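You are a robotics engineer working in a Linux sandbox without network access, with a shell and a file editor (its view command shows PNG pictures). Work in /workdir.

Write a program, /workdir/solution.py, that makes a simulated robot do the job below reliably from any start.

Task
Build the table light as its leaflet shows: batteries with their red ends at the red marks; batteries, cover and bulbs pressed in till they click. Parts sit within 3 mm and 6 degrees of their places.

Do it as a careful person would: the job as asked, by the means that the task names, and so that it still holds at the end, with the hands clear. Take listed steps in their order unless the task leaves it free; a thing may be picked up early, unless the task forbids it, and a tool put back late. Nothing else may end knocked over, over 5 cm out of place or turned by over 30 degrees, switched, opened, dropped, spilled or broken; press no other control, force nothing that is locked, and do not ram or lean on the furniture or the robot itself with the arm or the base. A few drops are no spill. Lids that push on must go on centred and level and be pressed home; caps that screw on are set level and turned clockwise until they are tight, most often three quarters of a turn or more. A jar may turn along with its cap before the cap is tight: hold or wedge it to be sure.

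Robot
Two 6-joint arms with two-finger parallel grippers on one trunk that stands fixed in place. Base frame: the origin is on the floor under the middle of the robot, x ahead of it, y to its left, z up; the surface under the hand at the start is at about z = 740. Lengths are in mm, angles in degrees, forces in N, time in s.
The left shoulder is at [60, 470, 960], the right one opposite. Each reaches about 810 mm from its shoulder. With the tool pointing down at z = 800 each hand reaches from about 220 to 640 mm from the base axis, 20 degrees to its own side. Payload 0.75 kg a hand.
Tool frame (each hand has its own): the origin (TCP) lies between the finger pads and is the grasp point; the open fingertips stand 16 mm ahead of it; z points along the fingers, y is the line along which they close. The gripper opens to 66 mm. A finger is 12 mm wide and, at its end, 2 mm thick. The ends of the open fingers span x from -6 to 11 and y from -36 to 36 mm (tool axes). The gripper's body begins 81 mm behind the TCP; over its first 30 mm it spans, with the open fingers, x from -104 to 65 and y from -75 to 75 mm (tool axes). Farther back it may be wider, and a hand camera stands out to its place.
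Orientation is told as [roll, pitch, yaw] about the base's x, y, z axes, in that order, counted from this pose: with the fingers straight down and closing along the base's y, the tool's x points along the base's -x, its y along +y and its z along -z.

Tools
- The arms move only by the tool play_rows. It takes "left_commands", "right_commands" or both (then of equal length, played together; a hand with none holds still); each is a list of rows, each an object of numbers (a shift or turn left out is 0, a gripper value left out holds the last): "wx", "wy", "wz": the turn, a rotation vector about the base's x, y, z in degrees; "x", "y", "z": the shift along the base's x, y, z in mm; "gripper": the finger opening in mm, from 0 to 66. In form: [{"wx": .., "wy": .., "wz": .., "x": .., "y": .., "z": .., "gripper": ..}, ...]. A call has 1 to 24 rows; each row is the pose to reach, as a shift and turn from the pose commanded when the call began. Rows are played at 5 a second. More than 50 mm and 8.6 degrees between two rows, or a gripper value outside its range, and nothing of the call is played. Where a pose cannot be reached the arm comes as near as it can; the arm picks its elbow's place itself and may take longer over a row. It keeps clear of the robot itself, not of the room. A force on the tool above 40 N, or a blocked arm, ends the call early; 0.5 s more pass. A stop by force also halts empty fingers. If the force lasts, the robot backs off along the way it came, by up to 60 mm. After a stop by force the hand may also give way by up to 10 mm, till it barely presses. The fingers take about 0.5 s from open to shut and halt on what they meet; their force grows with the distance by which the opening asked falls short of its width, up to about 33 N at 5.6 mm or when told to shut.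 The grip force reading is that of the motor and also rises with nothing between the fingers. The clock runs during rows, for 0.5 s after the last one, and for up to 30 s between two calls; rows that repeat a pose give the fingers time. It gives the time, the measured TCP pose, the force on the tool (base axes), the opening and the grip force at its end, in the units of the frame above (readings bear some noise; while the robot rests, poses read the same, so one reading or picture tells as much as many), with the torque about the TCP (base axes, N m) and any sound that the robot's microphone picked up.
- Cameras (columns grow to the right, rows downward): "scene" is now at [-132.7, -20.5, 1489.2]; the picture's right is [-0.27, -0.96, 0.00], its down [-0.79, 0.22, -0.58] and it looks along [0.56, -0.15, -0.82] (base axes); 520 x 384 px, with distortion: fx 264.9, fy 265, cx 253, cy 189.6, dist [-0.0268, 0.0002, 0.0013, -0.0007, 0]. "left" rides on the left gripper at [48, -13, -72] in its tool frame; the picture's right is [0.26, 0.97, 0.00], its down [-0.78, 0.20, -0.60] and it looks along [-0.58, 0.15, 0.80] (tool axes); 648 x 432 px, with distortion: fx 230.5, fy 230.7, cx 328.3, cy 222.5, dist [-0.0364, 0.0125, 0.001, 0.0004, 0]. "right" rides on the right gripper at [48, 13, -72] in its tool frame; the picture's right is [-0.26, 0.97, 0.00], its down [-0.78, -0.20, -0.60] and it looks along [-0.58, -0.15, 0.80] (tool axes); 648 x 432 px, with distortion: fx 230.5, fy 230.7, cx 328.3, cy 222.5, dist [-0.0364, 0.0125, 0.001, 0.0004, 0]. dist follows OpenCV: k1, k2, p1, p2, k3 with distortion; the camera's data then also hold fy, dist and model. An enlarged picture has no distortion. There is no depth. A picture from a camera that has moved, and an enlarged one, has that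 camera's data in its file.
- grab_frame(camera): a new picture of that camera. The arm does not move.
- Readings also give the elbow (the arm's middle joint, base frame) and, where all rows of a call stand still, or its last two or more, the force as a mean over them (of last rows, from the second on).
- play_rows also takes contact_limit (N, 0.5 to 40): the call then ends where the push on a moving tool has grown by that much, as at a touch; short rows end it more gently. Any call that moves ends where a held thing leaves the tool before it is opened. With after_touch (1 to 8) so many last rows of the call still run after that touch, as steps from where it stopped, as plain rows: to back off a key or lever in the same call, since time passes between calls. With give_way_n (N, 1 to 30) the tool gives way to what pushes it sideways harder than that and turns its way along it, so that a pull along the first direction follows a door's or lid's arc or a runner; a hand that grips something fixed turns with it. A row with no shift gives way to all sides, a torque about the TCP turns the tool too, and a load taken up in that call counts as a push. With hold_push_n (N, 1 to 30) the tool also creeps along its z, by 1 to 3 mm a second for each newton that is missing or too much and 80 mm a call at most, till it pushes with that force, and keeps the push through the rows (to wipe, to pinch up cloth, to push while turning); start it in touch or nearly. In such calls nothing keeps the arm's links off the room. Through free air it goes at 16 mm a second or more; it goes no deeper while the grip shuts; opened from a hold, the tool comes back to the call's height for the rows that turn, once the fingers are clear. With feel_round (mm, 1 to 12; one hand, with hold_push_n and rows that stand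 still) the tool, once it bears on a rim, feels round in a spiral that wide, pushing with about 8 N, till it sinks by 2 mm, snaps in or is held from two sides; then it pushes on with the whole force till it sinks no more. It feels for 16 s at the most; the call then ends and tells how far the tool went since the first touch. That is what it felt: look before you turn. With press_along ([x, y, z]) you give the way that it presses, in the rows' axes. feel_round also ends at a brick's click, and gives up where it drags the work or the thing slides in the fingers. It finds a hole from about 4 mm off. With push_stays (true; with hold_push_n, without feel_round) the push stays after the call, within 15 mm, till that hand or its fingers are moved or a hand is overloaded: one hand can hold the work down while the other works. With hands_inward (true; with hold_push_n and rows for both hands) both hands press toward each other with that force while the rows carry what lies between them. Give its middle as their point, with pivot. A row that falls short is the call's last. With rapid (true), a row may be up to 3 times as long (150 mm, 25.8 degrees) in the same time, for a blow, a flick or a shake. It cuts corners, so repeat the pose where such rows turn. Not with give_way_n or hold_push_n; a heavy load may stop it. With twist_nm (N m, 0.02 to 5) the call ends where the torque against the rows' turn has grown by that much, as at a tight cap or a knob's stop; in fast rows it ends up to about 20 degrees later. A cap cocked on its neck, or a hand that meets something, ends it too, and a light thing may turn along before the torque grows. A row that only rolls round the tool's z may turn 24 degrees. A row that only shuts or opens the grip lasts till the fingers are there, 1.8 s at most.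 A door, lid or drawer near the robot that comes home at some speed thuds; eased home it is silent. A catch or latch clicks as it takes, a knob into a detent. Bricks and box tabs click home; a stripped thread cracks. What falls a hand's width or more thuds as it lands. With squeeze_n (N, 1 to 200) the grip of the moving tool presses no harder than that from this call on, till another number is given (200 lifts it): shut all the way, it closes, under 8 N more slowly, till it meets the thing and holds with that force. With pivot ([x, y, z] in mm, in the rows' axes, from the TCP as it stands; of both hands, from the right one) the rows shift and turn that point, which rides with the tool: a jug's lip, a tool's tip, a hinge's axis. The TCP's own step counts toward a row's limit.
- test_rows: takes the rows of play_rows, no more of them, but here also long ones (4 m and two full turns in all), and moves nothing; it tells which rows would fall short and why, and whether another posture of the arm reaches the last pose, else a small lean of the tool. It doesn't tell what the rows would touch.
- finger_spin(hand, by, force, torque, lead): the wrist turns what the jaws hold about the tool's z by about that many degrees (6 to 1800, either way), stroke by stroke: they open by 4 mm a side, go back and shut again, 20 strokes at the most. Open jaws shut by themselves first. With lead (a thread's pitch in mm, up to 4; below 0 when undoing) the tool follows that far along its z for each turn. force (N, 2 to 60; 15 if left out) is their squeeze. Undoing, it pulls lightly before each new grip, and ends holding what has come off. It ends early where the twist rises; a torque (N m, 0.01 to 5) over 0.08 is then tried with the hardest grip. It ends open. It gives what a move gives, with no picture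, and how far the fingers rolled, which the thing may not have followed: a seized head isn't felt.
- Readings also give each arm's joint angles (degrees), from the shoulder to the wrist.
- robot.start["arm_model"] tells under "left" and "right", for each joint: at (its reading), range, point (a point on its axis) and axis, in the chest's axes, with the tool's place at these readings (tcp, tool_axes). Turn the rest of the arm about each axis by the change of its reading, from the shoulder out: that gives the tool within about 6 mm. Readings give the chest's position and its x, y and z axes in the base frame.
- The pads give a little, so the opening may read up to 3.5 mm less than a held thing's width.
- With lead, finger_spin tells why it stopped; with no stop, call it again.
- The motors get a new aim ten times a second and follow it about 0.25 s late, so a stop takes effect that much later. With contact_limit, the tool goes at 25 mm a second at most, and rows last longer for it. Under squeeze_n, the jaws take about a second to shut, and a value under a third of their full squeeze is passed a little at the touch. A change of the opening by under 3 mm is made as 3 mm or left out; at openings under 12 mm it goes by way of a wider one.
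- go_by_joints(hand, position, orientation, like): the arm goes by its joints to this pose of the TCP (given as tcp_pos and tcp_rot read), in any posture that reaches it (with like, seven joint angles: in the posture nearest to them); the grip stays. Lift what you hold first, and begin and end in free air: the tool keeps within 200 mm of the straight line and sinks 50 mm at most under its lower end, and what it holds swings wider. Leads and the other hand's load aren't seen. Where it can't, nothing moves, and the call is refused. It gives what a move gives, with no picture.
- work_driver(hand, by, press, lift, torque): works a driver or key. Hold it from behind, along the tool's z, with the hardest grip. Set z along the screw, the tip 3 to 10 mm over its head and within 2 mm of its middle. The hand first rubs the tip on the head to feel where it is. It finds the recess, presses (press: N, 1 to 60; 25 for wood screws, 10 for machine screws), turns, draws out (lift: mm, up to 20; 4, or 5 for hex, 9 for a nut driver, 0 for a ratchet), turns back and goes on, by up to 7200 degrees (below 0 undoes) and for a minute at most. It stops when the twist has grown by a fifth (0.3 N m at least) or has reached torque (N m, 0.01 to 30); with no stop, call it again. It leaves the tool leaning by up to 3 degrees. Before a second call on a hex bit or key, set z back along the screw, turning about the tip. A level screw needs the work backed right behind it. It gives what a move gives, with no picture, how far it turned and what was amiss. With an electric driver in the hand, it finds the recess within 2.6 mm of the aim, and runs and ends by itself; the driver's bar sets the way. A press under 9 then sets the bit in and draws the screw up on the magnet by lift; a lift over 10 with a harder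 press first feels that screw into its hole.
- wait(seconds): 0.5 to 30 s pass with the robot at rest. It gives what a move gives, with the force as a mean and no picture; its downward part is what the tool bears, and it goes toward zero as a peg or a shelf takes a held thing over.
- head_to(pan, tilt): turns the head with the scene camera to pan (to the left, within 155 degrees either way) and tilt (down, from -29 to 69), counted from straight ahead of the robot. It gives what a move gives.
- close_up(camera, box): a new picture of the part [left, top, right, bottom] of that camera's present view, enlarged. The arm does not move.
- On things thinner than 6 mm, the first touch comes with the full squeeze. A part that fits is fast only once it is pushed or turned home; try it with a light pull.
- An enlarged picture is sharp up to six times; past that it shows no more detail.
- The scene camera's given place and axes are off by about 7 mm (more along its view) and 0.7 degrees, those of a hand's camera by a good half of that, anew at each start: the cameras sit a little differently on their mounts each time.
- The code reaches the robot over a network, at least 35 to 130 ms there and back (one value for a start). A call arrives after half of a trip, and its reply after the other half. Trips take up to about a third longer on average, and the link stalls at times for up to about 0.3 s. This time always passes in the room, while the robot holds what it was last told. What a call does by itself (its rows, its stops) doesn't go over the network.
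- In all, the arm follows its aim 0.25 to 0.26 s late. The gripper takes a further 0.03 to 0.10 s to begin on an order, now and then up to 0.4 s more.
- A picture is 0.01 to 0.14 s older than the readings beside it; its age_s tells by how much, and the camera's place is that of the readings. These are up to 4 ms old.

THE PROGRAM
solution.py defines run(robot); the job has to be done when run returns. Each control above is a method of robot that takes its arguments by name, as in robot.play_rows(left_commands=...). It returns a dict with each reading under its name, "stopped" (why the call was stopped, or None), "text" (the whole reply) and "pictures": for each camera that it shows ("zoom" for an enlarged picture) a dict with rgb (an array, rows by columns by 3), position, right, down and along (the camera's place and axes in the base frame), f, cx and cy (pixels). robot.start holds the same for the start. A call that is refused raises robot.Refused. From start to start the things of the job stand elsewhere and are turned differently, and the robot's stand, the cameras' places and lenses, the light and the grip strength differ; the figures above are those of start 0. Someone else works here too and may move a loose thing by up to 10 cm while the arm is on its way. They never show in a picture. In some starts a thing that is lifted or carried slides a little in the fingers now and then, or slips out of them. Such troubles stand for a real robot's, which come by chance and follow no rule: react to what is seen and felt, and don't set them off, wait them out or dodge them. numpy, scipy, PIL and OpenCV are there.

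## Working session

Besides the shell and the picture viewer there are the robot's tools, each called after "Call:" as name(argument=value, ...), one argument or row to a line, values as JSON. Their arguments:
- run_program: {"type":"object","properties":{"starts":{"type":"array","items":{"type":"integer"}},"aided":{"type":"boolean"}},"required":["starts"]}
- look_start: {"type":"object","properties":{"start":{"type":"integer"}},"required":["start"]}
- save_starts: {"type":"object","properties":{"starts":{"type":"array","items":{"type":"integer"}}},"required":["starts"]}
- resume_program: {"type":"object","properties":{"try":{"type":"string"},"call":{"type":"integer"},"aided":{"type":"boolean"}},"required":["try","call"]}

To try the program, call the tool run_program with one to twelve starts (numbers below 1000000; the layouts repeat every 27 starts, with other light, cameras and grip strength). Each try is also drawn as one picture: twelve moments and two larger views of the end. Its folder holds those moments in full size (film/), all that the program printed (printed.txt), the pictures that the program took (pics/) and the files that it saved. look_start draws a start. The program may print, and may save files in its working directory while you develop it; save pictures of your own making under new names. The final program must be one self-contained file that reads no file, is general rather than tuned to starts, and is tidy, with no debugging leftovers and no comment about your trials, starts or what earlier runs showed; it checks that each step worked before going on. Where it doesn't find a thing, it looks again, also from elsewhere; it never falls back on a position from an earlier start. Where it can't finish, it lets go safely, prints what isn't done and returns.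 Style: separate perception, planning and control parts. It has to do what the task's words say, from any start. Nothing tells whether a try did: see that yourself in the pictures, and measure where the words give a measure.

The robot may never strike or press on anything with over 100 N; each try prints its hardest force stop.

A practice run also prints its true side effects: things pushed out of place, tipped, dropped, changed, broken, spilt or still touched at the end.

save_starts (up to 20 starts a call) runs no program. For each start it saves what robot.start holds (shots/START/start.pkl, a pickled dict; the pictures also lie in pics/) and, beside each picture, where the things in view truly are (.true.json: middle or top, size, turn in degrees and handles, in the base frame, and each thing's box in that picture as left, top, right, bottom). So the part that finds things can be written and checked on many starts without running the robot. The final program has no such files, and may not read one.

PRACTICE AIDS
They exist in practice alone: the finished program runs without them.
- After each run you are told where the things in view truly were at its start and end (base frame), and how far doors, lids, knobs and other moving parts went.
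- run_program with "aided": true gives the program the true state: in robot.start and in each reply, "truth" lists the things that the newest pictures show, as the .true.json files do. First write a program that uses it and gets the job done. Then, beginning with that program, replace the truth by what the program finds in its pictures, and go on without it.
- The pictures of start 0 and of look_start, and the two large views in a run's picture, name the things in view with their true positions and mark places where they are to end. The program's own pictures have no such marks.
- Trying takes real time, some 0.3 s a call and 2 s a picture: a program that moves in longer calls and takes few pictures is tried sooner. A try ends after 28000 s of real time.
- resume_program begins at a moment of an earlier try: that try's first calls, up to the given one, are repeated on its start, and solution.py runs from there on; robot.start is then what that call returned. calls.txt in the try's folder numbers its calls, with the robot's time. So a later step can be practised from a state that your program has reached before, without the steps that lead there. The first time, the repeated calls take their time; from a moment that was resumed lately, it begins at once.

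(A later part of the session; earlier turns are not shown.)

```bash
cd /workdir && cat src/c_things.py src/i_world.py src/i_gauge.py; cat tools/lg.sh
```

```text
# ======================================================================================
# The kit, as measured on the things themselves (mm, each in its own frame)
# ======================================================================================

TABLE_Z = 740.0
MAT_TOP = 8.0
MAT_TINT = (-0.9, -0.1, 1.0)
WOOD_TINT = (0.9, 0.1, -1.0)

BOARD_TOP = 30.0
HOLES = [np.array([50.0 * i, 28.0, BOARD_TOP]) for i in range(-2, 3)]
HOLDER_Y = -27.0
BAYS = [np.array([x, HOLDER_Y, 39.4]) for x in (-28.45, 28.45)]
BATTERY_WITH_NUB = 50.2
RED_MARKS = [np.array([x, HOLDER_Y, 42.0]) for x in (-1.5, 55.4)]
PEG = 18.0
PIN = 8.0
KIT_STEMS = (60.0, 60.0, 80.0, 80.0, 100.0)
DISH_BELOW_TOP = 15.0
RACK_HOLES = [np.array([x, y, 27.0]) for x, y in
              ((-115, -72), (-115, 0), (-115, 72), (-50, -36), (-50, 36))]
SMALL_RACK_HOLES = [np.array([30.0, 44.0 * i, 17.0]) for i in range(-2, 3)]


def base_shape(covered):
    boxes = [((-125, 125), (-55, 55), (0, BOARD_TOP), ANY, 6, False)]
    marks = [circle_edges(hole, 9.2, BRASS, 24) for hole in HOLES]
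    marks += [circle_edges(hole - 0.1 * UP, 6.3, DARK, 24) for hole in HOLES]
    if covered:
        bounds = COVER.bounds[0] + [[0], [HOLDER_Y], [BOARD_TOP]]
        return Blocks(boxes + [(*bounds, DARK, 2.5, True)], marks)
    across = (HOLDER_Y - 10.65, HOLDER_Y + 10.65)
    cheeks = [(xs, across, (32.4, 38.9)) for xs in ((-56, -41.8), (-15.3, 15.3), (41.8, 56))]
    walls = [(xs, across, (32.4, 41.5)) for xs in ((-56.85, -53.9), (-3, 3), (53.9, 56.85))]
    boxes += [((-60, 60), (HOLDER_Y - 11, HOLDER_Y + 11), (BOARD_TOP, 32.4), DARK, 2.5, True)]
    boxes += [(*bounds, DARK, 2.5, False) for bounds in cheeks + walls]
    marks += [outline_edges((x - 1.5, x + 1.5), (y - 7.1, y + 7.1), z, TINT["red"], 2)
              for x, y, z in RED_MARKS]
    return Blocks(boxes, marks)


def tray_shape():
    """The mat that carries the two racks and the battery cradles."""
    boxes = [((-170, 170), (-125, 125), (0, MAT_TOP), MAT_TINT, 8, False),
             ((-140, -25), (-105, 105), (MAT_TOP, 27), WOOD_TINT, 6, True),
             ((15, 45), (-105, 105), (MAT_TOP, 17), WOOD_TINT, 6, True)]
    marks = [circle_edges(hole, 6.6, DARK, 16) for hole in RACK_HOLES]
    marks += [circle_edges(hole, 3.6, DARK, 14) for hole in SMALL_RACK_HOLES]
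    cradles = [((88, 112), (y - 2.5, y + 2.5), (MAT_TOP, 19)) for y in (-66, -34, 34, 66)]
    return Blocks(boxes, marks, cradles)


def stem_shape(length):
    top = length
    return Turned([([(0, 4.3), (1.8, 5.8), (PEG, 5.8)], BRASS),
                   ([(PEG, 7.4), (top - 18, 7.4)], BRASS),
                   ([(top - 18, 19.5), (top - 15, 19.5)], ANY),
                   ([(top - 15, 15.4), (top - 10.9, 15.4), (top - 8.1, 13.2)], DARK),
                   ([(top - 8.1, 7.0), (top, 7.0)], DARK)],
                  [(top - 0.1, 3.8, DARK, (1, 0))], step=1.8)


def shade_shape(colour):
    return Turned([([(0, 18.75), (40, 18.75)], TINT[colour])], [(39.9, 15.9, DARK, (1, 0))], step=2.2,
                  solids=[Tube(40, 18.75, 15.9)])


COVER = Blocks([((-63.5, 63.5), (-14.5, 14.5), (0, 21.2), DARK, 2.0, True)])
BASE = base_shape(covered=False)
COVERED_BASE = base_shape(covered=True)
TRAY = tray_shape()
MAT = Blocks([((-170, 170), (-125, 125), (0, MAT_TOP), MAT_TINT, 8, False)])
LEAFLET = Blocks([((0, 3), (-210, 210), (0, 297), MAT_TINT, 10, True)])
LEAFLET_LEAN = pose(rot((0, 30, 0)))
STEMS = {length: stem_shape(length) for length in sorted(set(KIT_STEMS))}
SHADES = {colour: shade_shape(colour) for colour in TINT}
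BULB = Turned([([(0, 1.9), (1.5, 3.0), (PIN, 3.0)], ANY),
               ([(PIN, 6.35), (17.2, 6.35)], DARK),
               ([(17.2, 6.0), (21.1, 7.52), (28.1, 7.52), (34, 5.55), (37.9, 2.55), (39.1, 0.4)], ANY)],
              step=1.0)
BATTERY = Turned([([(0, 7.0), (35.55, 7.0)], TINT["blue"]), ([(35.55, 7.0), (48.75, 7.0)], TINT["red"])],
                 [(35.55, 7.0, (0.8, 0.0, -0.8), (0, -1))], step=1.2)


# ======================================================================================
# The bench as it is known
# ======================================================================================

class Seat:
    """A part's place on the base. Coming down, the part meets its guide at entry mm above it and
    may meet other things from clear mm on; it sits on the base, or on the part in another seat.
    Seats of a higher rank are tried first."""

    def __init__(self, name, shape, T, entry, clear=None, clicks=False, on=None, tolerance=0.45, rank=0):
        self.name, self.shape, self.T, self.clicks, self.on, self.rank = name, shape, T, clicks, on, rank
        self.entry, self.clear, self.tolerance = entry, clear or entry, tolerance
        self.part, self.mute = None, False  # what is in it, and whether that failed to click


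def building_steps(colours, lengths):
    """The leaflet's steps in their order, each a list of seats."""
    batteries = [Seat("battery", BATTERY, on_axis(bay - (BATTERY_WITH_NUB / 2, 0, 0), (1, 0, 0)), 9.0, clicks=True)
                 for bay in BAYS]
    cover = Seat("cover", COVER, pose(p=(0, HOLDER_Y, BOARD_TOP)), 12.0, clear=17.0, clicks=True)
    stems = [Seat("stem", STEMS[length], pose(p=hole - PEG * UP), PEG) for hole, length in zip(HOLES, lengths)]
    tops = [shifted(stem.T, stem.shape.length * UP) for stem in stems]
    bulbs = [Seat("bulb", BULB, shifted(top, -PIN * UP), PIN, clicks=True, on=stem, rank=stem.shape.length)
             for top, stem in zip(tops, stems)]
    shades = [Seat(colour + " shade", SHADES[colour], shifted(top, (1 - DISH_BELOW_TOP) * UP), 6.0,
                   clear=DISH_BELOW_TOP + BULB.length - PIN, on=stem, tolerance=0.9)
              for colour, top, stem in zip(colours, tops, stems)]
    return [batteries, [cover], stems, bulbs, shades]


class Bench:
    """What is known to be where."""

    def __init__(self, base, tray, mat, leaflet):
        self.base, self.tray, self.mat, self.leaflet = base, tray, mat, leaflet
        self.parts, self.clutter, self.seats = [], [], []

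    @property
    def loose(self):
        return [part for part in self.parts if all(seat.part is not part for seat in self.seats)]

    @property
    def riders(self):
        return [part for part in self.parts if part not in self.loose]

    def free_seats(self, part):
        return [seat for seat in self.seats if seat.part is None and seat.shape is part.shape]

    def seats_for(self, part):
        """The free seats in which the part is to be tried next."""
        turns = {seat: (part.refusals[seat.rank], -seat.rank) for seat in self.free_seats(part)}
        return [seat for seat in turns if turns[seat] == min(turns.values())]

    def has_choice(self, part, seat):
        """Whether a seat of another rank is free in which the part has not been tried."""
        return any(other.rank != seat.rank and not part.refusals[other.rank] for other in self.free_seats(part))

    def move_base(self, T):
        self.base.T = flat_pose(*flat_place(T))
        for seat in self.seats:
            if seat.part:
                seat.part.T = self.base.T @ seat.T

    def seat(self, part, seat):
        seat.part, part.T = part, self.base.T @ seat.T
        if seat.name == "cover":
            self.base.shape = COVERED_BASE
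            self.parts = self.loose

    def forget(self, part):
        self.parts = [other for other in self.parts if other is not part]
        for seat in self.seats:
            if seat.part is part:
                seat.part = None

    def settle(self, part, eye=None):
        """Sets a part that is seen just over or under what it rests on onto that. Where it was seen
        from an eye, half of the gap is blamed on the range; gives the rest."""
        corners = apply(part.T, part.corners)
        over = (corners[:, 2] - self.floor(corners)).min()
        over = over / 2 if abs(over) < 5 else 0.0
        sight = UP if eye is None else unit(eye - part.centre)
        part.T = shifted(part.T, -over * (UP + sight / max(sight[2], 0.6)))
        return over

    def missing(self):
        """How many parts of each kind are needed and not known."""
        names = [seat.name for seat in self.seats if seat.part is None]
        loose = [part.name for part in self.loose]
        return {name: names.count(name) - loose.count(name) for name in names
                if names.count(name) > loose.count(name)}

    def holds(self, point):
        """Whether a part could have got to that point."""
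        return self.mat.centre[1] - 260 < point[1] < self.tray.centre[1] + 320 and on_bench(point)

    def sight_blockers(self, but=None):
        return [thing for thing in (self.base, self.tray, *self.parts) if thing is not but]

    def obstacles(self, but=None):
        return [TABLE, TRUNK, self.mat, self.leaflet, *self.clutter, *self.sight_blockers(but)]

    def floor(self, points):
        """The height of the table, or of the mat, rack or base on it, at each point."""
        height = np.zeros(points.shape[:-1])
        for thing in (self.mat, self.tray, self.base):
            local = apply(inv(thing.T), points)[..., :2]
            for xs, ys, zs in thing.shape.bounds:
                over = np.all((local > (xs[0], ys[0])) & (local < (xs[1], ys[1])), axis=-1)
                height = np.maximum(height, over * zs[1])
        return TABLE_Z + height

    def swatches(self):
        """Points all over the bench, and the colours that they have when they are bare."""
        lo, hi = self.mat.centre - 170, self.tray.centre + 170
        points = np.array([(x, y, 0.0) for x in np.arange(lo[0], hi[0], 12) for y in np.arange(lo[1], hi[1], 12)])
        points[:, 2] = self.floor(points)
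        known = {0: PAINTS["wood"][0], MAT_TOP: PAINTS["mat"][0], BOARD_TOP: PAINTS["walnut"][0]}
        colours = np.array([known.get(z - TABLE_Z, (1.05, 0.87, 0.62)) for z in points[:, 2]])
        return points, colours


# ======================================================================================
# Perception, part 6: measuring a known thing from close by
# ======================================================================================

GRIP_PLAY = spread(2.5, 0.5, 2.5, 3, 9, 2)  # how a part may sit between the pads, in the tool's axes


def likeness_of(part, view, bench):
    """How well a part's colours show in the view where it is believed to be; 1 is usual."""
    if part.name not in KINDS:
        return 1.0
    kind = KINDS[part.name]
    stencil = next(stencil for stencil in kind.stencils if stencil.shape is part.shape)
    painting = Painting(view, *bench.swatches(), (bench.tray, bench.base, bench.leaflet))
    for other in bench.parts:
        if other is not part and view.depth(other.centre) < view.depth(part.centre):
            painting.blank(other)
    return stencil.likeness([painting], part.T[None, :3, 3], part.T[None, :3, 2])[0] / kind.usual


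def gauge_loose(part, view, bench):
    """Sets a loose part's pose by a close view, and tells whether it is there."""
    others, before = bench.sight_blockers(but=part), part.T
    fit = track(part, [view], others, spread(4, 4, 2, 6, 6, 6))
    part.T = fit.T
    if part.name in KINDS:
        fit = refit(part, [view], others, spread(2, 2, 1.5, 5, 5, 5))
        part.T = fit.T
    likeness = likeness_of(part, view, bench)
    note('loose', view, [part], others, share=fit.share, n=fit.count, like=likeness)  #D
    shown = fit.share > 0.45 and likeness * fit.share > 0.3 or fit.count > 70 and fit.share > 0.6
    if fit.count > 15 and (shown or part.credit >= FOUND_AGAIN and fit.share > 0.35):
        return True
    part.T = before
    return False


def gauge_held(part, view, tool, others, play=GRIP_PLAY):
    """The fit of a part that is believed to sit between the pads of the tool."""
    pads = apply(tool, (PAD_X, 0, 10))
    J = lever(pads, part.centre) @ block_diag(tool[:3, :3], tool[:3, :3])
    doubt, best = J @ play @ J.T, None
    for swing in (0, -14, 14, -30, 30):
        start = twist_pose(np.r_[0, 0, 0, swing * tool[:3, 1]], pads) @ part.T
        for reach in (3.0, 7.0):
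            fit = align(part, [view], others, doubt, reach, start)
            best = fit if best is None or fit.share > best.share + 0.03 else best
            if best.share > 0.78:
                return best
    return best


def gauge_guide(guide, view, others):
    """The fit of the thing that a part is to go on or into."""
    sway = 1.5 if guide.name == "stem" else 0.6
    doubt = spread(4, 4, 2.5, sway, sway, 2)
    fits = [align(guide, [view], others, 1.5 * doubt, 1.5, rough.T)
            for rough in (align(guide, [view], others, doubt, 4.0), track(guide, [view], others, doubt))]
    return max(fits, key=lambda fit: fit.share * min(fit.count, 40))


def gauge_seated(part, view, bench):
    """The fit of a part that may be in its seat, in a view in which the base has been found."""
    return align(part, [view], bench.sight_blockers(but=part), spread(1.5, 1.5, 1.5, 1, 1, 1), 3.0)


def like(shape, T, near):
    """Of the poses in which a part looks as it does at T, the one closest to near."""
    if isinstance(shape, Turned):
        return pose(rot(turn_between(near[:3, 2], T[:3, 2])) @ near[:3, :3], T[:3, 3])
    return T if T[:3, 0] @ near[:3, 0] > 0 else T @ pose(about(2, 180.0))
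#!/bin/bash
# lg.sh RUN_START from to [extra excluded tags]
grep -vE " (${4:-held|guide|close|tour|fingers|loose}) " /workdir/runs/${1/_/_start}/log.txt | awk -v a=$2 -v b=$3 '$1>=a && $1<=b' | sed -E 's/ q=\[.*//; s/ click=0//' | cut -c1-${C:-150}
```

```bash
cd /workdir && tools/lg.sh 030_40 240 385
```

```text
245 c233 348s lined miss=[0.4 0.1 20.6 0.5 0.4 0.4] f=[-0.8 3.3 1.1]
247 c235 351s enter N=3.00 miss=[0.6 -0.9 12.5 0.5 0.2 0.5] f=[0.8 -1.3 1.2]
248 c236 352s press N=3.00 miss=[0.8 -1.1 -1.4 0.5 0.1 0.6] f=[0.4 -0.2 4.6] w=37.20
252 c238 353s seated off=[1.2 -1.7 -1.1 0.0 0.1 -0.0] home=True f=[-0.8 1.4 1.2] slid=1.49
256 c241 357s stayed off=[0.7 -1.4 -1.4 -0.2 0.0 0.0]
257 c241 357s MOVE part=stem at=[470 441 770] arm=left cost=0.79 to=[566 -37 752] seat=True
264 c245 367s TROUBLE why=stem: not found where it was
265 c245 367s travel goal=[4.0 15.0 99 0.0 67 -139] room=-29.88 n=2
269 c247 370s search missing={} doubtful=bulb[293. 405.]0.50 stem[397. 164.]0.46
270 c247 370s MOVE part=stem at=[445 373 788] arm=left cost=0.20 to=[417 -57 752] seat=True
277 c251 379s TROUBLE why=stem: not found where it was
281 c253 382s search missing={} doubtful=bulb[293. 405.]0.50 stem[397. 164.]0.46
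282 c253 382s MOVE part=stem at=[397 164 757] arm=left cost=1.31 to=[516 -43 752] seat=True
289 c257 390s TROUBLE why=stem: not found where it was
290 c257 390s travel goal=[60 24 80 -22 84 -55] room=-34.32 n=1
294 c259 392s search missing={} doubtful=bulb[293. 405.]0.50
295 c259 392s MOVE part=stem at=[392 124 758] arm=left cost=2.29 to=[566 -37 752] seat=True
299 c261 399s inspect d=[-1.3 1.2 0.3 1.1 0.1 0.3] over=0.15 grip=[0.0 55 0.0] w=39.00 open=51.00 cost=2.37
305 c267 407s grip miss=[1.3 -1.0 0.5 0.5 0.9 0.2] width=37.60 f=[1.4 0.3 2.8] ff=32.90
319 c276 419s lined miss=[-0.0 -0.2 21 0.8 0.2 -0.1] f=[-1.7 2.0 -0.8]
321 c278 422s enter N=3.00 miss=[0.3 -1.8 18.4 -0.5 -0.6 -0.1] f=[-0.1 1.1 7.8]
322 c279 423s enter N=7.00 miss=[0.3 -1.9 18.5 -0.3 -0.5 0.2] f=[-4.3 4.5 13.1]
323 c280 427s enter N=5.00 miss=[-0.1 -1.4 18.2 -0.5 -0.5 -0.2] f=[-3.1 3.6 11.3]
327 c282 428s seated off=[0.1 -1.6 18.4 -1.0 -0.7 -0.0] home=False f=[-1.8 2.1 0.6] slid=0.00
339 c291 437s lined miss=[0.4 -4.6 36.6 -2.5 -2.1 -0.7] f=[3.6 -5.3 13.6]
341 c293 439s enter N=3.00 miss=[3.3 -5.7 36.1 -3.3 -3.2 -0.9] f=[-2.8 -1.0 22.4]
342 c294 441s enter N=7.00 miss=[3.5 -5.5 36.1 -3.3 -3.1 -0.6] f=[-1.4 -1.9 25.7]
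343 c295 445s enter N=5.00 miss=[5.7 -1.4 34.6 -3.1 -2.8 -0.3] f=[-2.8 1.0 24.3]
347 c297 446s seated off=[3.4 -0.8 36.9 -2.5 0.3 -0.0] home=False f=[-1.8 1.0 3.8] slid=0.00
351 c299 447s TROUBLE why=base: not found where it was
352 c310 453s base share=0.80 place=[462.9 -22 -172.2]
365 c319 468s lined miss=[2.4 -3.7 35.9 -2.9 -1.6 -0.4] f=[5.9 -6.8 11.2]
367 c321 471s enter N=3.00 miss=[4.9 -5.4 35.8 -4.1 -2.3 -0.8] f=[-1.9 1.2 18.6]
368 c322 472s enter N=7.00 miss=[5.0 -5.3 35.7 -3.9 -2.4 -0.8] f=[2.1 -3.0 22]
369 c323 476s enter N=5.00 miss=[16.0 15.0 17.1 -2.6 -1.2 1.0] f=[3.6 -0.2 13.2]
370 c324 477s TROUBLE why=stem: it slipped out of the fingers
371 c335 483s base share=0.92 place=[491 13.3 -155.9]
375 c337 487s search missing={'stem': 1} doubtful=bulb[293. 405.]0.50
376 c348 492s base share=0.92 place=[490.9 13.3 -155.9]
377 c349 497s heard what=thud, thud, thud, thud
```

```bash
cd /workdir && cat src/i_find.py; ls runs/030_start40 | head -20
```

```text
# ======================================================================================
# Perception, part 5: finding the things
# ======================================================================================

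ROW_SLOPE = 0.2  # how the row of lights sinks toward the right in the leaflet's drawing
FOUND_AGAIN, SURE, TRUSTED, LIKELY = 2.0, 0.65, 0.47, 0.28  # grades of a part's credit
ON_TABLE = spread(15, 15, 10, 1.0, 1.0, 4)


class Blob:
    """A patch of a picture, laid out on the level plane at height z."""

    def __init__(self, view, outline, z):
        flat = view.at_height(outline, z)[:, :2].astype(np.float32)
        (x, y), sides, turn = cv2.minAreaRect(flat)
        self.centre, self.area = np.array([x, y, z]), cv2.contourArea(flat)
        self.length, self.width = max(sides), min(sides)
        self.yaw = turn if sides[0] >= sides[1] else turn + 90
        self.outline, self.pixel = outline, outline.mean(axis=0)


def blobs(view, mask, z):
    outlines, family = cv2.findContours(mask.astype(np.uint8), cv2.RETR_CCOMP, cv2.CHAIN_APPROX_NONE)
    found = [Blob(view, outline[:, 0].astype(float), z) for i, outline in enumerate(outlines)
             if len(outline) > 10 and family[0, i, 3] < 0]
    return [blob for blob in found if on_bench(blob.centre)]


def on_bench(point):
    return 150 < point[0] < 800 and abs(point[1]) < 720


def tidy_mask(mask, close, erase):
    """The mask with gaps of so many pixels closed, and then specks of so many erased."""
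    mask = mask.astype(np.uint8)
    for operation, size in ((cv2.MORPH_CLOSE, close), (cv2.MORPH_OPEN, erase)):
        size = 2 * int(size / 2) + 1
        mask = cv2.morphologyEx(mask, operation, cv2.getStructuringElement(cv2.MORPH_ELLIPSE, (size, size)))
    return mask


def best_fit(view, name, shape, poses, radius, keep=3, lean=np.eye(4)):
    """The thing on the table that fits the view best, from a number of rough poses, with its fit."""
    thing = Thing(name, shape, np.eye(4))
    slid = sorted((slide_pose(view, thing, T @ lean, (), radius, 4.0) for T in poses), key=lambda s: -s[0])
    fits = []
    for _, T in slid[:keep]:
        thing.T = flat_pose(*view.at_height(view.project(T[:3, 3]), TABLE_Z)[:2], flat_place(T)[2]) @ lean
        fits.append(track(thing, [view], (), ON_TABLE))
    fit = max(fits, key=lambda fit: fit.share * min(fit.count, 100), default=None)
    if fit is None or fit.share < 0.55:
        return None, None
    thing.T = flat_pose(*flat_place(fit.T)) @ lean
    return thing, fit


def find_base(view, shape):
    """The base, from the black battery holder on it."""
    grey = view.blurred().max(axis=2)
    bench = [(x, y, TABLE_Z) for x in range(320, 600, 20) for y in range(-300, 300, 20)]
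    level = np.median(sample(grey, view.project(bench)[None]))
    holders = [blob for share in (0.3, 0.42)
               for blob in blobs(view, tidy_mask(grey < share * level, 7, 5), TABLE_Z + 37)
               if 85 < blob.length < 150 and blob.width < 50]
    poses = [flat_pose(*blob.centre[:2], blob.yaw + turn) @ pose(p=(0, -HOLDER_Y, 0))
             for blob in holders for turn in (0, 180)]
    return best_fit(view, "base", shape, poses, 16)


def refind_base(view, shape, T):
    """The fit of the base near the pose T where it was, else anywhere; None if it does not show."""
    x, y, yaw = flat_place(T)
    searches = [lambda: best_fit(view, "base", shape, [flat_pose(x, y, yaw + turn) for turn in (0, -7, 7)], 30, 2),
                lambda: find_base(view, shape),
                lambda: best_fit(view, "base", shape, [flat_pose(x + dx, y + dy, yaw + turn) for dx in (-50, 50)
                                                       for dy in (-50, 50) for turn in (-18, -9, 0, 9, 18)], 70)]
    fits = []
    for search in searches:
        fits += filter(None, search()[1:])
        if any(fit.share > 0.7 for fit in fits):
            break
    return max(fits, key=lambda fit: fit.share, default=None)


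def find_mat(view, name, shape, ys):
    poses = [flat_pose(x, y, 0) for x in range(370, 620, 60) for y in ys]
    return best_fit(view, name, shape, poses, 45, keep=4)


def find_leaflet(view):
    poses = [flat_pose(x, y, yaw) for x in range(600, 830, 70) for y in range(-300, 260, 60) for yaw in (-5, 5)]
    return best_fit(view, "leaflet", LEAFLET, poses, 50, keep=4, lean=LEAFLET_LEAN)


def read_leaflet(view, leaflet):
    """The shades' colours and the stems' lengths along the base's x, from the leaflet's picture of
    the finished light; None if that does not show."""
    across, up = np.meshgrid(np.arange(0, -105, -0.5), np.arange(10, 135, 0.5))
    points = apply(leaflet.T, np.stack([0 * up, across, up], axis=-1).reshape(-1, 3))
    paper = points[::97]
    painting = Painting(view, paper, np.full(paper.shape, 0.9), [leaflet])
    likely, found = PAINT_TABLE[painting.codes_at(points)].reshape(*up.shape, -1), []
    for colour in SHADES:
        count, _, sizes, middles = cv2.connectedComponentsWithStats(
            tidy_mask(likely[..., PAINT[colour]] > 0.5, 5, 9))
        if count < 2:
            return None
        found.append((*middles[1 + sizes[1:, cv2.CC_STAT_AREA].argmax()] / 2, colour))
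    along, height, colours = zip(*sorted(found))
    if np.abs(np.diff(along) / np.mean(np.diff(along)) - 1).max() > 0.35:
        return None
    ranks = np.argsort(np.argsort(np.array(height) + ROW_SLOPE * np.array(along)))
    return colours, [KIT_STEMS[rank] for rank in ranks]


def find_fingers(views, said_mount):
    """The fit of a hand's open fingers, in its tool frame with the camera where it is said to be."""
    own = [View(view.rgb, view.f, view.centre, said_mount) for view in views]
    jaws = Thing("jaws", JAWS, np.eye(4))
    J = lever(said_mount[:3, 3], jaws.centre) @ block_diag(said_mount[:3, :3], said_mount[:3, :3])
    doubt = J @ spread(3.5, 3.5, 6, 0.4, 0.4, 0.4) @ J.T
    starts = [slide_pose(view, jaws, pose(p=depth * said_mount[:3, 2]), (), 10, 0.8)
              for view in own for depth in range(-15, 16, 3)]
    starts.sort(key=lambda start: -start[0])
    return max((align(jaws, own, (), doubt, 2.0, start) for _, start in starts[:5]), key=lambda fit: fit.share)


def on_axis(origin, axis):
    """A pose at the origin whose z is the axis."""
    return pose(rot(turn_between(UP, axis)), origin)


def directions(count):
    """So many directions, spread evenly; the first is straight up."""
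    z, turn = np.linspace(1, -1, count), 2.39996 * np.arange(count)
    return np.c_[np.sqrt(1 - z * z) * np.cos(turn), np.sqrt(1 - z * z) * np.sin(turn), z]


def heap(blob):
    """A stand-in for an unknown thing, as wide as its patch and narrowing upward."""
    half, height = np.array([blob.length, blob.width]) / 2, min(0.45 * blob.width, 80)
    steps = [((-k * half[0], k * half[0]), (-k * half[1], k * half[1]), (0, h * height))
             for k, h in ((0.8, 0.35), (0.6, 1.0))]
    return Thing("clutter", Blocks([], plain=steps), flat_pose(*blob.centre[:2], blob.yaw), berth=-6.0)


class Kind:
    """A kind of turned part: a stencil for each of its sizes; the patches that give one away, as
    (paint, least and most area, distance from the part's top); the tilts at which it comes to
    rest; and the likeness that it usually has."""

    def __init__(self, name, shapes, paints, clues, rests, usual, hollow=0.0):
        self.name, self.clues, self.rests, self.usual = name, clues, np.array(rests, float), usual
        self.stencils = [Stencil(shape, paints, hollow) for shape in shapes]

    def rested(self, axes):
        """The axes, tipped to the nearest tilt at which the part rests."""
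        tilt = np.radians(self.rests[np.abs(angle_between(axes, UP)[:, None] - self.rests).argmin(axis=1)])
        return np.c_[unit(axes[:, :2]) * np.sin(tilt)[:, None], np.cos(tilt)]


KINDS = {kind.name: kind for kind in [
    Kind("battery", [BATTERY], ["blue", "red"], [("red", 50, 330, 7), ("blue", 120, 800, 32)], [90], 0.85),
    Kind("bulb", [BULB], [None, "collar", "glass"], [("collar", 25, 220, 26), ("glass", 90, 420, 12)],
         [0, 86], 0.75),
    Kind("stem", STEMS.values(), ["yellow"] * 3 + ["black"] * 2,
         [("black", 150, 1200, 9), ("yellow", 300, 2400, 35)], [0, 84], 0.65),
    *[Kind(colour + " shade", [shape], [colour], [(colour, 400, 3200, 20)], [0, 90], 0.8, hollow=17.0)
      for colour, shape in SHADES.items()]]}


def refit(part, views, others, doubt):
    """The best fit of a part's edges, begun where it is believed to be or with it at rest there."""
    axis = KINDS[part.name].rested(part.T[None, :3, 2])[0]
    at_rest = twist_pose(np.r_[0, 0, 0, turn_between(part.T[:3, 2], axis)], part.centre) @ part.T
    return max((align(part, views, others, doubt, 4.0, start) for start in (at_rest, part.T)),
               key=lambda fit: fit.share)


class Search:
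    """Looks for loose parts in a set of views."""

    def __init__(self, bench, views):
        self.bench, self.chance = bench, np.random.default_rng(0)
        scenery = (bench.tray, bench.base, bench.leaflet)
        self.paintings = [Painting(view, *bench.swatches(), scenery) for view in views]
        for painting in self.paintings:
            painting.blank(bench.base, bench.base.shape.solids[1:])
            for part in bench.parts:
                painting.blank(part)

    def find(self, kind, wanted):
        """Adds up to so many parts of the kind to the bench, and gives them."""
        found, doubtful = [], []
        for view, pixel, below_top in self._clues(kind):
            if len(found) == wanted:
                break
            part = self._best_at(kind, view, pixel, below_top)
            if part is not None and self._is_new(part):
                (found if part.credit > SURE else doubtful).append(part)
                if part.credit > SURE:
                    self._keep(part)
        for part in sorted(doubtful, key=lambda part: -part.credit):
            if len(found) < wanted and part.credit > LIKELY and self._is_new(part):
                found.append(self._keep(part))
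        self.rejected = [part for part in doubtful if self._is_new(part)]  #D
        return found

    def find_cover(self):
        views, fits = [painting.view for painting in self.paintings], []
        for painting in self.paintings:
            for blob in blobs(painting.view, tidy_mask(painting.share("black", "collar") > 0.5, 7, 7), TABLE_Z + 20):
                if 95 < blob.length < 170 and 22 < blob.width < 70 and not any(fit.share > 0.75 for fit in fits):
                    cover = Thing("cover", COVER, flat_pose(*blob.centre[:2], blob.yaw, self.bench.floor(blob.centre)))
                    fits.append(align(cover, views, self.bench.sight_blockers(), spread(8, 8, 4, 3, 3, 6), 9.0))
        fit = max(fits, key=lambda fit: fit.share * min(fit.count, 100), default=None)
        if fit is None or fit.share < 0.5:
            return []
        return [self._keep(Thing("cover", COVER, fit.T))]

    def find_clutter(self):
        """Adds a heap for each big thing on the bench that the first view shows and the kit lacks."""
        painting, bench = self.paintings[0], self.bench
        foreign = painting.share("mat", "black", "red", "green", "purple", "blue") > 0.5
        foreign = foreign.astype(np.uint8)
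        for thing in (bench.tray, bench.mat):
            outline = painting.view.project(apply(thing.T, thing.shape.solids[0].corners * [1.02, 1.03, 1]))
            cv2.fillConvexPoly(foreign, cv2.convexHull(outline.astype(np.int32)), 0)
        x, y = bench.tray.centre[:2]
        zone = [(x + dx, side, TABLE_Z) for dx in (-150, 230) for side in (bench.mat.centre[1], y + 410)]
        cv2.fillConvexPoly(foreign, cv2.convexHull(
            painting.view.project(apply(bench.leaflet.T, bench.leaflet.corners)).astype(np.int32)), 0)
        foreign &= cv2.fillConvexPoly(0 * foreign, cv2.convexHull(painting.view.project(zone).astype(np.int32)), 1)
        for blob in blobs(painting.view, tidy_mask(foreign, 9, 21), TABLE_Z + 15):
            if blob.area > 3800:
                bench.clutter.append(heap(blob))

    def _is_new(self, part):
        """Whether the part takes room that no known thing takes."""
        axis = apply(part.T, np.linspace(0.2, 0.8, 5)[:, None] * part.shape.length * UP)
        return self.bench.holds(part.centre) and all(other.distance(axis).min() > 2 for other in self.bench.parts)

    def _keep(self, part):
        for painting in self.paintings:
            painting.blank(part)
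        self.bench.parts.append(part)
        return part

    def _clues(self, kind):
        for paint, least, most, below_top in kind.clues:
            for painting in self.paintings:
                view = painting.view
                for blob in blobs(view, tidy_mask(painting.share(paint) > 0.5, 5, 3), TABLE_Z + 20):
                    area = cv2.contourArea(blob.outline.astype(np.float32)) / view.scale(blob.centre) ** 2
                    u, v = blob.outline.astype(int).T
                    if least < area < most and np.mean(painting.codes[v, u] == UNSEEN) < 0.6:
                        yield view, blob.pixel, below_top

    def _afloat(self, shape, tops, axes):
        """How far the part would be above what is under it, and above the table."""
        z, r = np.array([spot for profile, _ in shape.pieces for spot in profile], float).T
        spots = tops[:, None] + (z[:, None] - shape.length) * axes[:, None]
        lowest = spots[..., 2] - r * np.sqrt(np.maximum(1 - axes[:, 2:] ** 2, 0))
        floor = np.minimum(self.bench.floor(spots), np.where(axes[:, 2:] > 0.9, TABLE_Z + MAT_TOP, np.inf))
        return (lowest - floor).min(axis=1), lowest.min(axis=1) - TABLE_Z

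    def _score(self, kind, stencil, paintings, tops, axes):
        """The likeness, lowered where the part would lean, float or lie within the table."""
        over_floor, over_table = self._afloat(stencil.shape, tops, axes)
        amiss = np.clip(over_floor - 2, 0, 20) / 40 + np.maximum(-over_table - 2, 0) / 15
        amiss += 0.07 * np.minimum(angle_between(axes, kind.rested(axes)) / 6, 1)
        return stencil.likeness(paintings, tops - stencil.shape.length * axes, axes) / (1 + amiss)

    def _best_at(self, kind, view, pixel, below_top):
        """The part of that kind that best explains a patch at the pixel, with the credit that its
        colours and its edges give it."""
        heights = np.arange(TABLE_Z + 5, TABLE_Z + 45 + kind.stencils[-1].shape.length - below_top, 6)
        anchors = np.array([view.at_height(pixel, z) for z in heights])
        paintings = [painting for painting in self.paintings if painting.view.shows(anchors).any()]
        ways = directions(110)[:55 + 55 * ("shade" not in kind.name)]
        axes = np.repeat(ways, len(anchors), axis=0)
        tops = np.tile(anchors, (len(ways), 1)) + below_top * axes
        score = kind.stencils[0].likeness(paintings, tops - kind.stencils[0].shape.length * axes, axes)
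        best = (score - 0.0005 * tops[:, 2]).argmax()
        if score[best] < 0.25:
            return None
        climbs = [self._climb(kind, stencil, paintings, tops[best], axes[best]) for stencil in kind.stencils]
        parts, least = [], max(0.3, 0.9 * max(score for score, _ in climbs))
        for score, part in climbs:
            views = [painting.view for painting in paintings if painting.view.shows(part.centre).any()]
            if score > least and views:
                fit = refit(part, views, self.bench.sight_blockers(), spread(3, 3, 3, 7, 7, 7))
                part.T, part.credit = fit.T, min(score / kind.usual, 1) ** 1.5 * fit.share
                part.dbg=(round(score/kind.usual,2),round(fit.share,2))  #D
                parts.append(part)
        return max(parts, key=lambda part: part.credit, default=None)

    def _climb(self, kind, stencil, paintings, top, axis):
        """Betters a pose by trying others round it; half of them are put at rest."""
        length = stencil.shape.length
        for size in (5.0, 4.0, 3.0, 2.0, 1.3, 0.8):
            steps = size * np.vstack([np.zeros(6), self.chance.normal(size=(119, 6)) * 0.7])
            axes = unit(length * axis + steps[:, :3] - 1.5 * steps[:, 3:])
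            tops = top + steps[:, :3]
            rested = kind.rested(axes[60:])
            tops[60:] += min(length, 40) / 2 * (rested - axes[60:])
            axes[60:] = rested
            tops[90:, 2] -= self._afloat(stencil.shape, tops[90:], axes[90:])[0]
            score = self._score(kind, stencil, paintings, tops, axes)
            top, axis = tops[score.argmax()], axes[score.argmax()]
        return score.max(), Thing(kind.name, stencil.shape, on_axis(top - length * axis, axis))
calls.txt
dbg
film
film.png
log.txt
pics
printed.txt
solution.py
```

```bash
cd /workdir && ls runs/030_start40/dbg | sed -n 1,400p | awk -F_ '$1>=180 && $1<=330' | tr '\n' ' '; echo; tools/lg.sh 030_40 0 245 | grep -E "MOVE|TROUBLE|search|base"; cat tools/show.py
```

```text
0188_held.pkl 0191_held.pkl 0192_guide.pkl 0194_held.pkl 0195_guide.pkl 0206_held.pkl 0207_guide.pkl 0210_loose.pkl 0220_base.pkl 0224_loose.pkl 0234_held.pkl 0237_held.pkl 0238_guide.pkl 0240_held.pkl 0241_guide.pkl 0250_held.pkl 0251_guide.pkl 0254_guide.pkl 0255_loose.pkl 0260_loose.pkl 0263_loose.pkl 0268_tour.pkl 0273_loose.pkl 0276_loose.pkl 0280_tour.pkl 0285_loose.pkl 0288_loose.pkl 0293_tour.pkl 0298_loose.pkl 0307_held.pkl 0310_held.pkl 0311_guide.pkl 0313_held.pkl 0314_guide.pkl 0325_held.pkl 0326_guide.pkl 0329_held.pkl 0330_guide.pkl 
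51 c47 60s search missing={} doubtful=stem[397. 164.]0.44 bulb[293. 405.]0.50
55 c50 94s search missing={} doubtful=bulb[293. 405.]0.50 stem[397. 164.]0.46
65 c72 137s base share=0.92 place=[465.4 -22.3 -172.5]
66 c72 137s MOVE part=battery at=[286 171 747] arm=left cost=0.95 to=[458 4.0 779] seat=True
96 c96 169s MOVE part=battery at=[490 455 755] arm=left cost=3.06 to=[514 11.0 779] seat=True
110 c109 189s TROUBLE why=the grip missed
111 c109 189s MOVE part=battery at=[489 456 754] arm=left cost=2.89 to=[514 11.0 779] seat=True
118 c113 196s TROUBLE why=battery: not found where it was
123 c116 203s search missing={} doubtful=bulb[293. 405.]0.50 stem[397. 164.]0.46
124 c116 203s MOVE part=battery at=[516 451 743] arm=left cost=7.34 to=[411 233 774] seat=False
139 c127 221s MOVE part=battery at=[516 452 744] arm=left cost=2.32 to=[514 11.0 779] seat=True
175 c167 264s base share=0.89 place=[464.1 -21.5 -172.3]
176 c167 264s MOVE part=cover at=[582 -113 755] arm=right cost=1.39 to=[461 5.0 770] seat=True
220 c215 316s base share=0.79 place=[462.1 -22.1 -172.2]
221 c215 316s MOVE part=stem at=[277 343 770] arm=left cost=0.29 to=[368 -63 752] seat=True
"""show.py RUN n1 n2 ...: overlays of noted views -> v/a.png"""
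exec(open('/workdir/tools/lib.py').read())
def unpack(fn):
    class U(pickle.Unpickler):
        def persistent_load(s,k): return None if k.startswith('_N') else eval(k,globals())
    return U(open(fn,'rb')).load()
def rundir(r): return (_g.glob(f"/workdir/runs/{r}")+_g.glob(f"/workdir/runs/{r}".replace("_","_start"))+_g.glob(f"/workdir/runs/{r}*"))[0]
def noted(r,n): return unpack(_g.glob(f'{rundir(r)}/dbg/{int(n):04d}_*.pkl')[0])
if __name__=='__main__':
    ims=[]; r=sys.argv[1]; W=int(os.environ.get('W',500))
    for n in sys.argv[2:]:
        if '_' in n: r=n; continue
        D=noted(r,n); v=D['view']; v.rgb=np.clip((v.rgb/255.)**.75*265,0,255).astype(np.uint8)
        im=draw(v,[] if os.environ.get('RAW') else [visible_edges(v,t.shape,t.T,[o for o in D['others'] if o.name!=t.name or t.name=='stem' and np.linalg.norm(o.centre-t.centre)>15]) for t in D['things']],W/v.size[0]); cv2.putText(im,n,(3,14),0,.5,(0,0,255),1); ims.append(im)
    sheet(ims,min(len(ims),max(1,1500//W)))
def stream(fn):
    with open(fn,'rb') as f:
        while True:
            try: yield pickle.load(f)
            except EOFError: return
```

View /workdir/runs/030_start40/film.png

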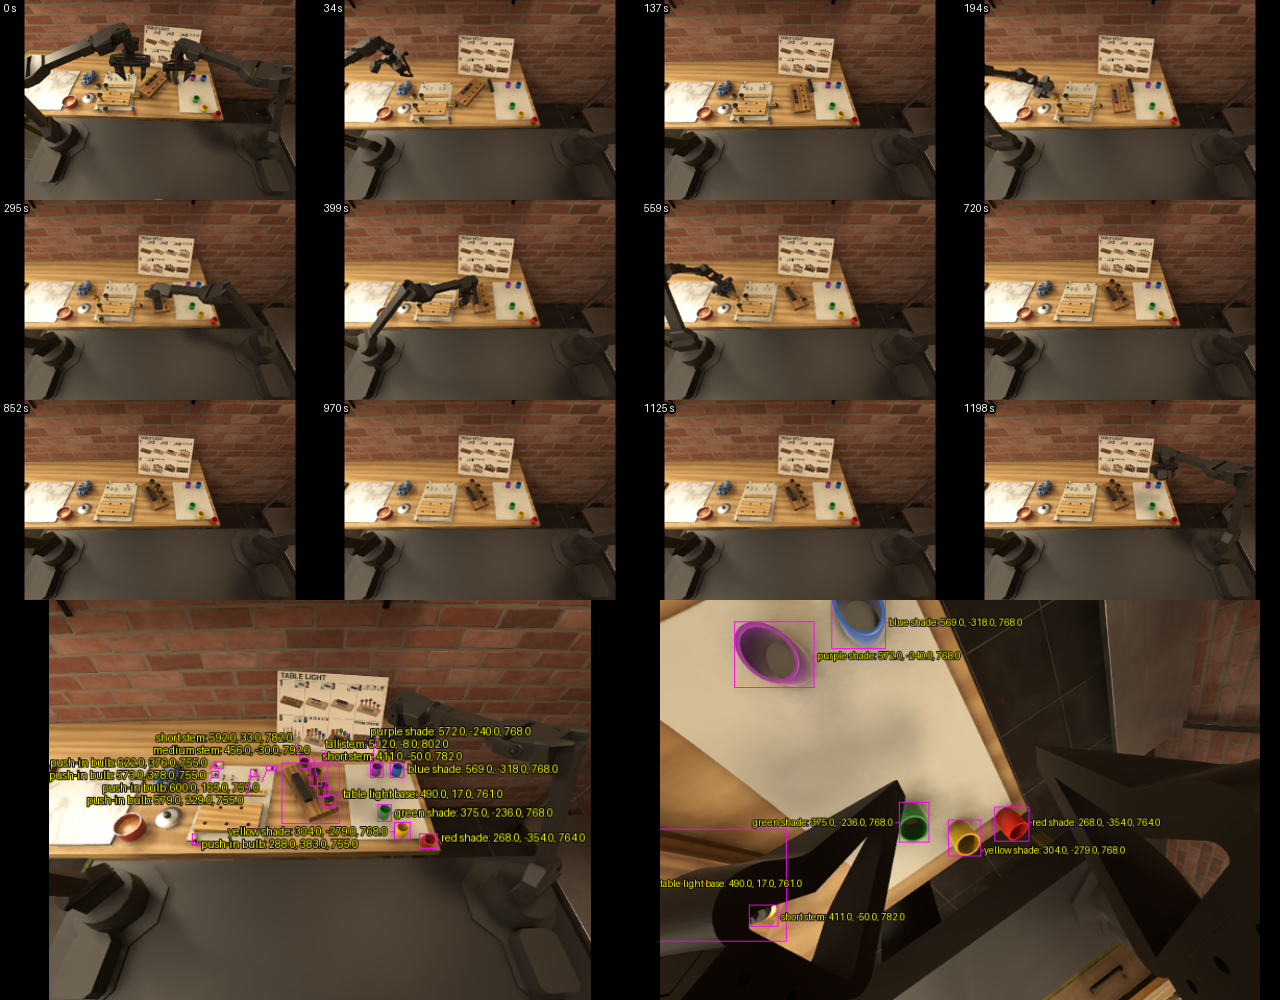

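```bash
cd /workdir && tools/lg.sh 030_40 255 312 'xxx'; W=480 python3 tools/show.py 030_40 224 260 263 268 273 280 285 293 298 307 310 313
```

```text
255 c241 357s loose share=0.77 n=141 like=0.91
256 c241 357s stayed off=[0.7 -1.4 -1.4 -0.2 0.0 0.0]
257 c241 357s MOVE part=stem at=[470 441 770] arm=left cost=0.79 to=[566 -37 752] seat=True
260 c243 366s loose share=0.26 n=175 like=0.15
263 c245 367s loose share=0.16 n=169 like=0.25
264 c245 367s TROUBLE why=stem: not found where it was
265 c245 367s travel goal=[4.0 15.0 99 0.0 67 -139] room=-29.88 n=2
268 c247 370s tour hand=left
269 c247 370s search missing={} doubtful=bulb[293. 405.]0.50 stem[397. 164.]0.46
270 c247 370s MOVE part=stem at=[445 373 788] arm=left cost=0.20 to=[417 -57 752] seat=True
273 c249 377s loose share=0.18 n=174 like=0.19
276 c251 379s loose share=0.15 n=186 like=0.14
277 c251 379s TROUBLE why=stem: not found where it was
280 c253 382s tour hand=left
281 c253 382s search missing={} doubtful=bulb[293. 405.]0.50 stem[397. 164.]0.46
282 c253 382s MOVE part=stem at=[397 164 757] arm=left cost=1.31 to=[516 -43 752] seat=True
285 c255 388s loose share=0.21 n=206 like=0.22
288 c257 390s loose share=0.20 n=213 like=0.21
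289 c257 390s TROUBLE why=stem: not found where it was
290 c257 390s travel goal=[60 24 80 -22 84 -55] room=-34.32 n=1
293 c259 392s tour hand=left
294 c259 392s search missing={} doubtful=bulb[293. 405.]0.50
295 c259 392s MOVE part=stem at=[392 124 758] arm=left cost=2.29 to=[566 -37 752] seat=True
298 c261 399s loose share=0.75 n=163 like=0.30
299 c261 399s inspect d=[-1.3 1.2 0.3 1.1 0.1 0.3] over=0.15 grip=[0.0 55 0.0] w=39.00 open=51.00 cost=2.37
304 c266 406s close k=3 off=[1.1 -0.4 0.9]
305 c267 407s grip miss=[1.3 -1.0 0.5 0.5 0.9 0.2] width=37.60 f=[1.4 0.3 2.8] ff=32.90
307 c269 409s held share=0.85 n=126 d=[0.3 0.2 -0.6 -0.4 -0.0 -0.3] w=37.60
310 c271 415s held share=0.89 n=122 d=[-0.4 0.1 0.7 0.6 1.4 0.3] w=37.60
311 c271 415s guide share=0.78 n=40 d=[0.7 0.3 1.5 -0.1 -0.1 0.5]
```

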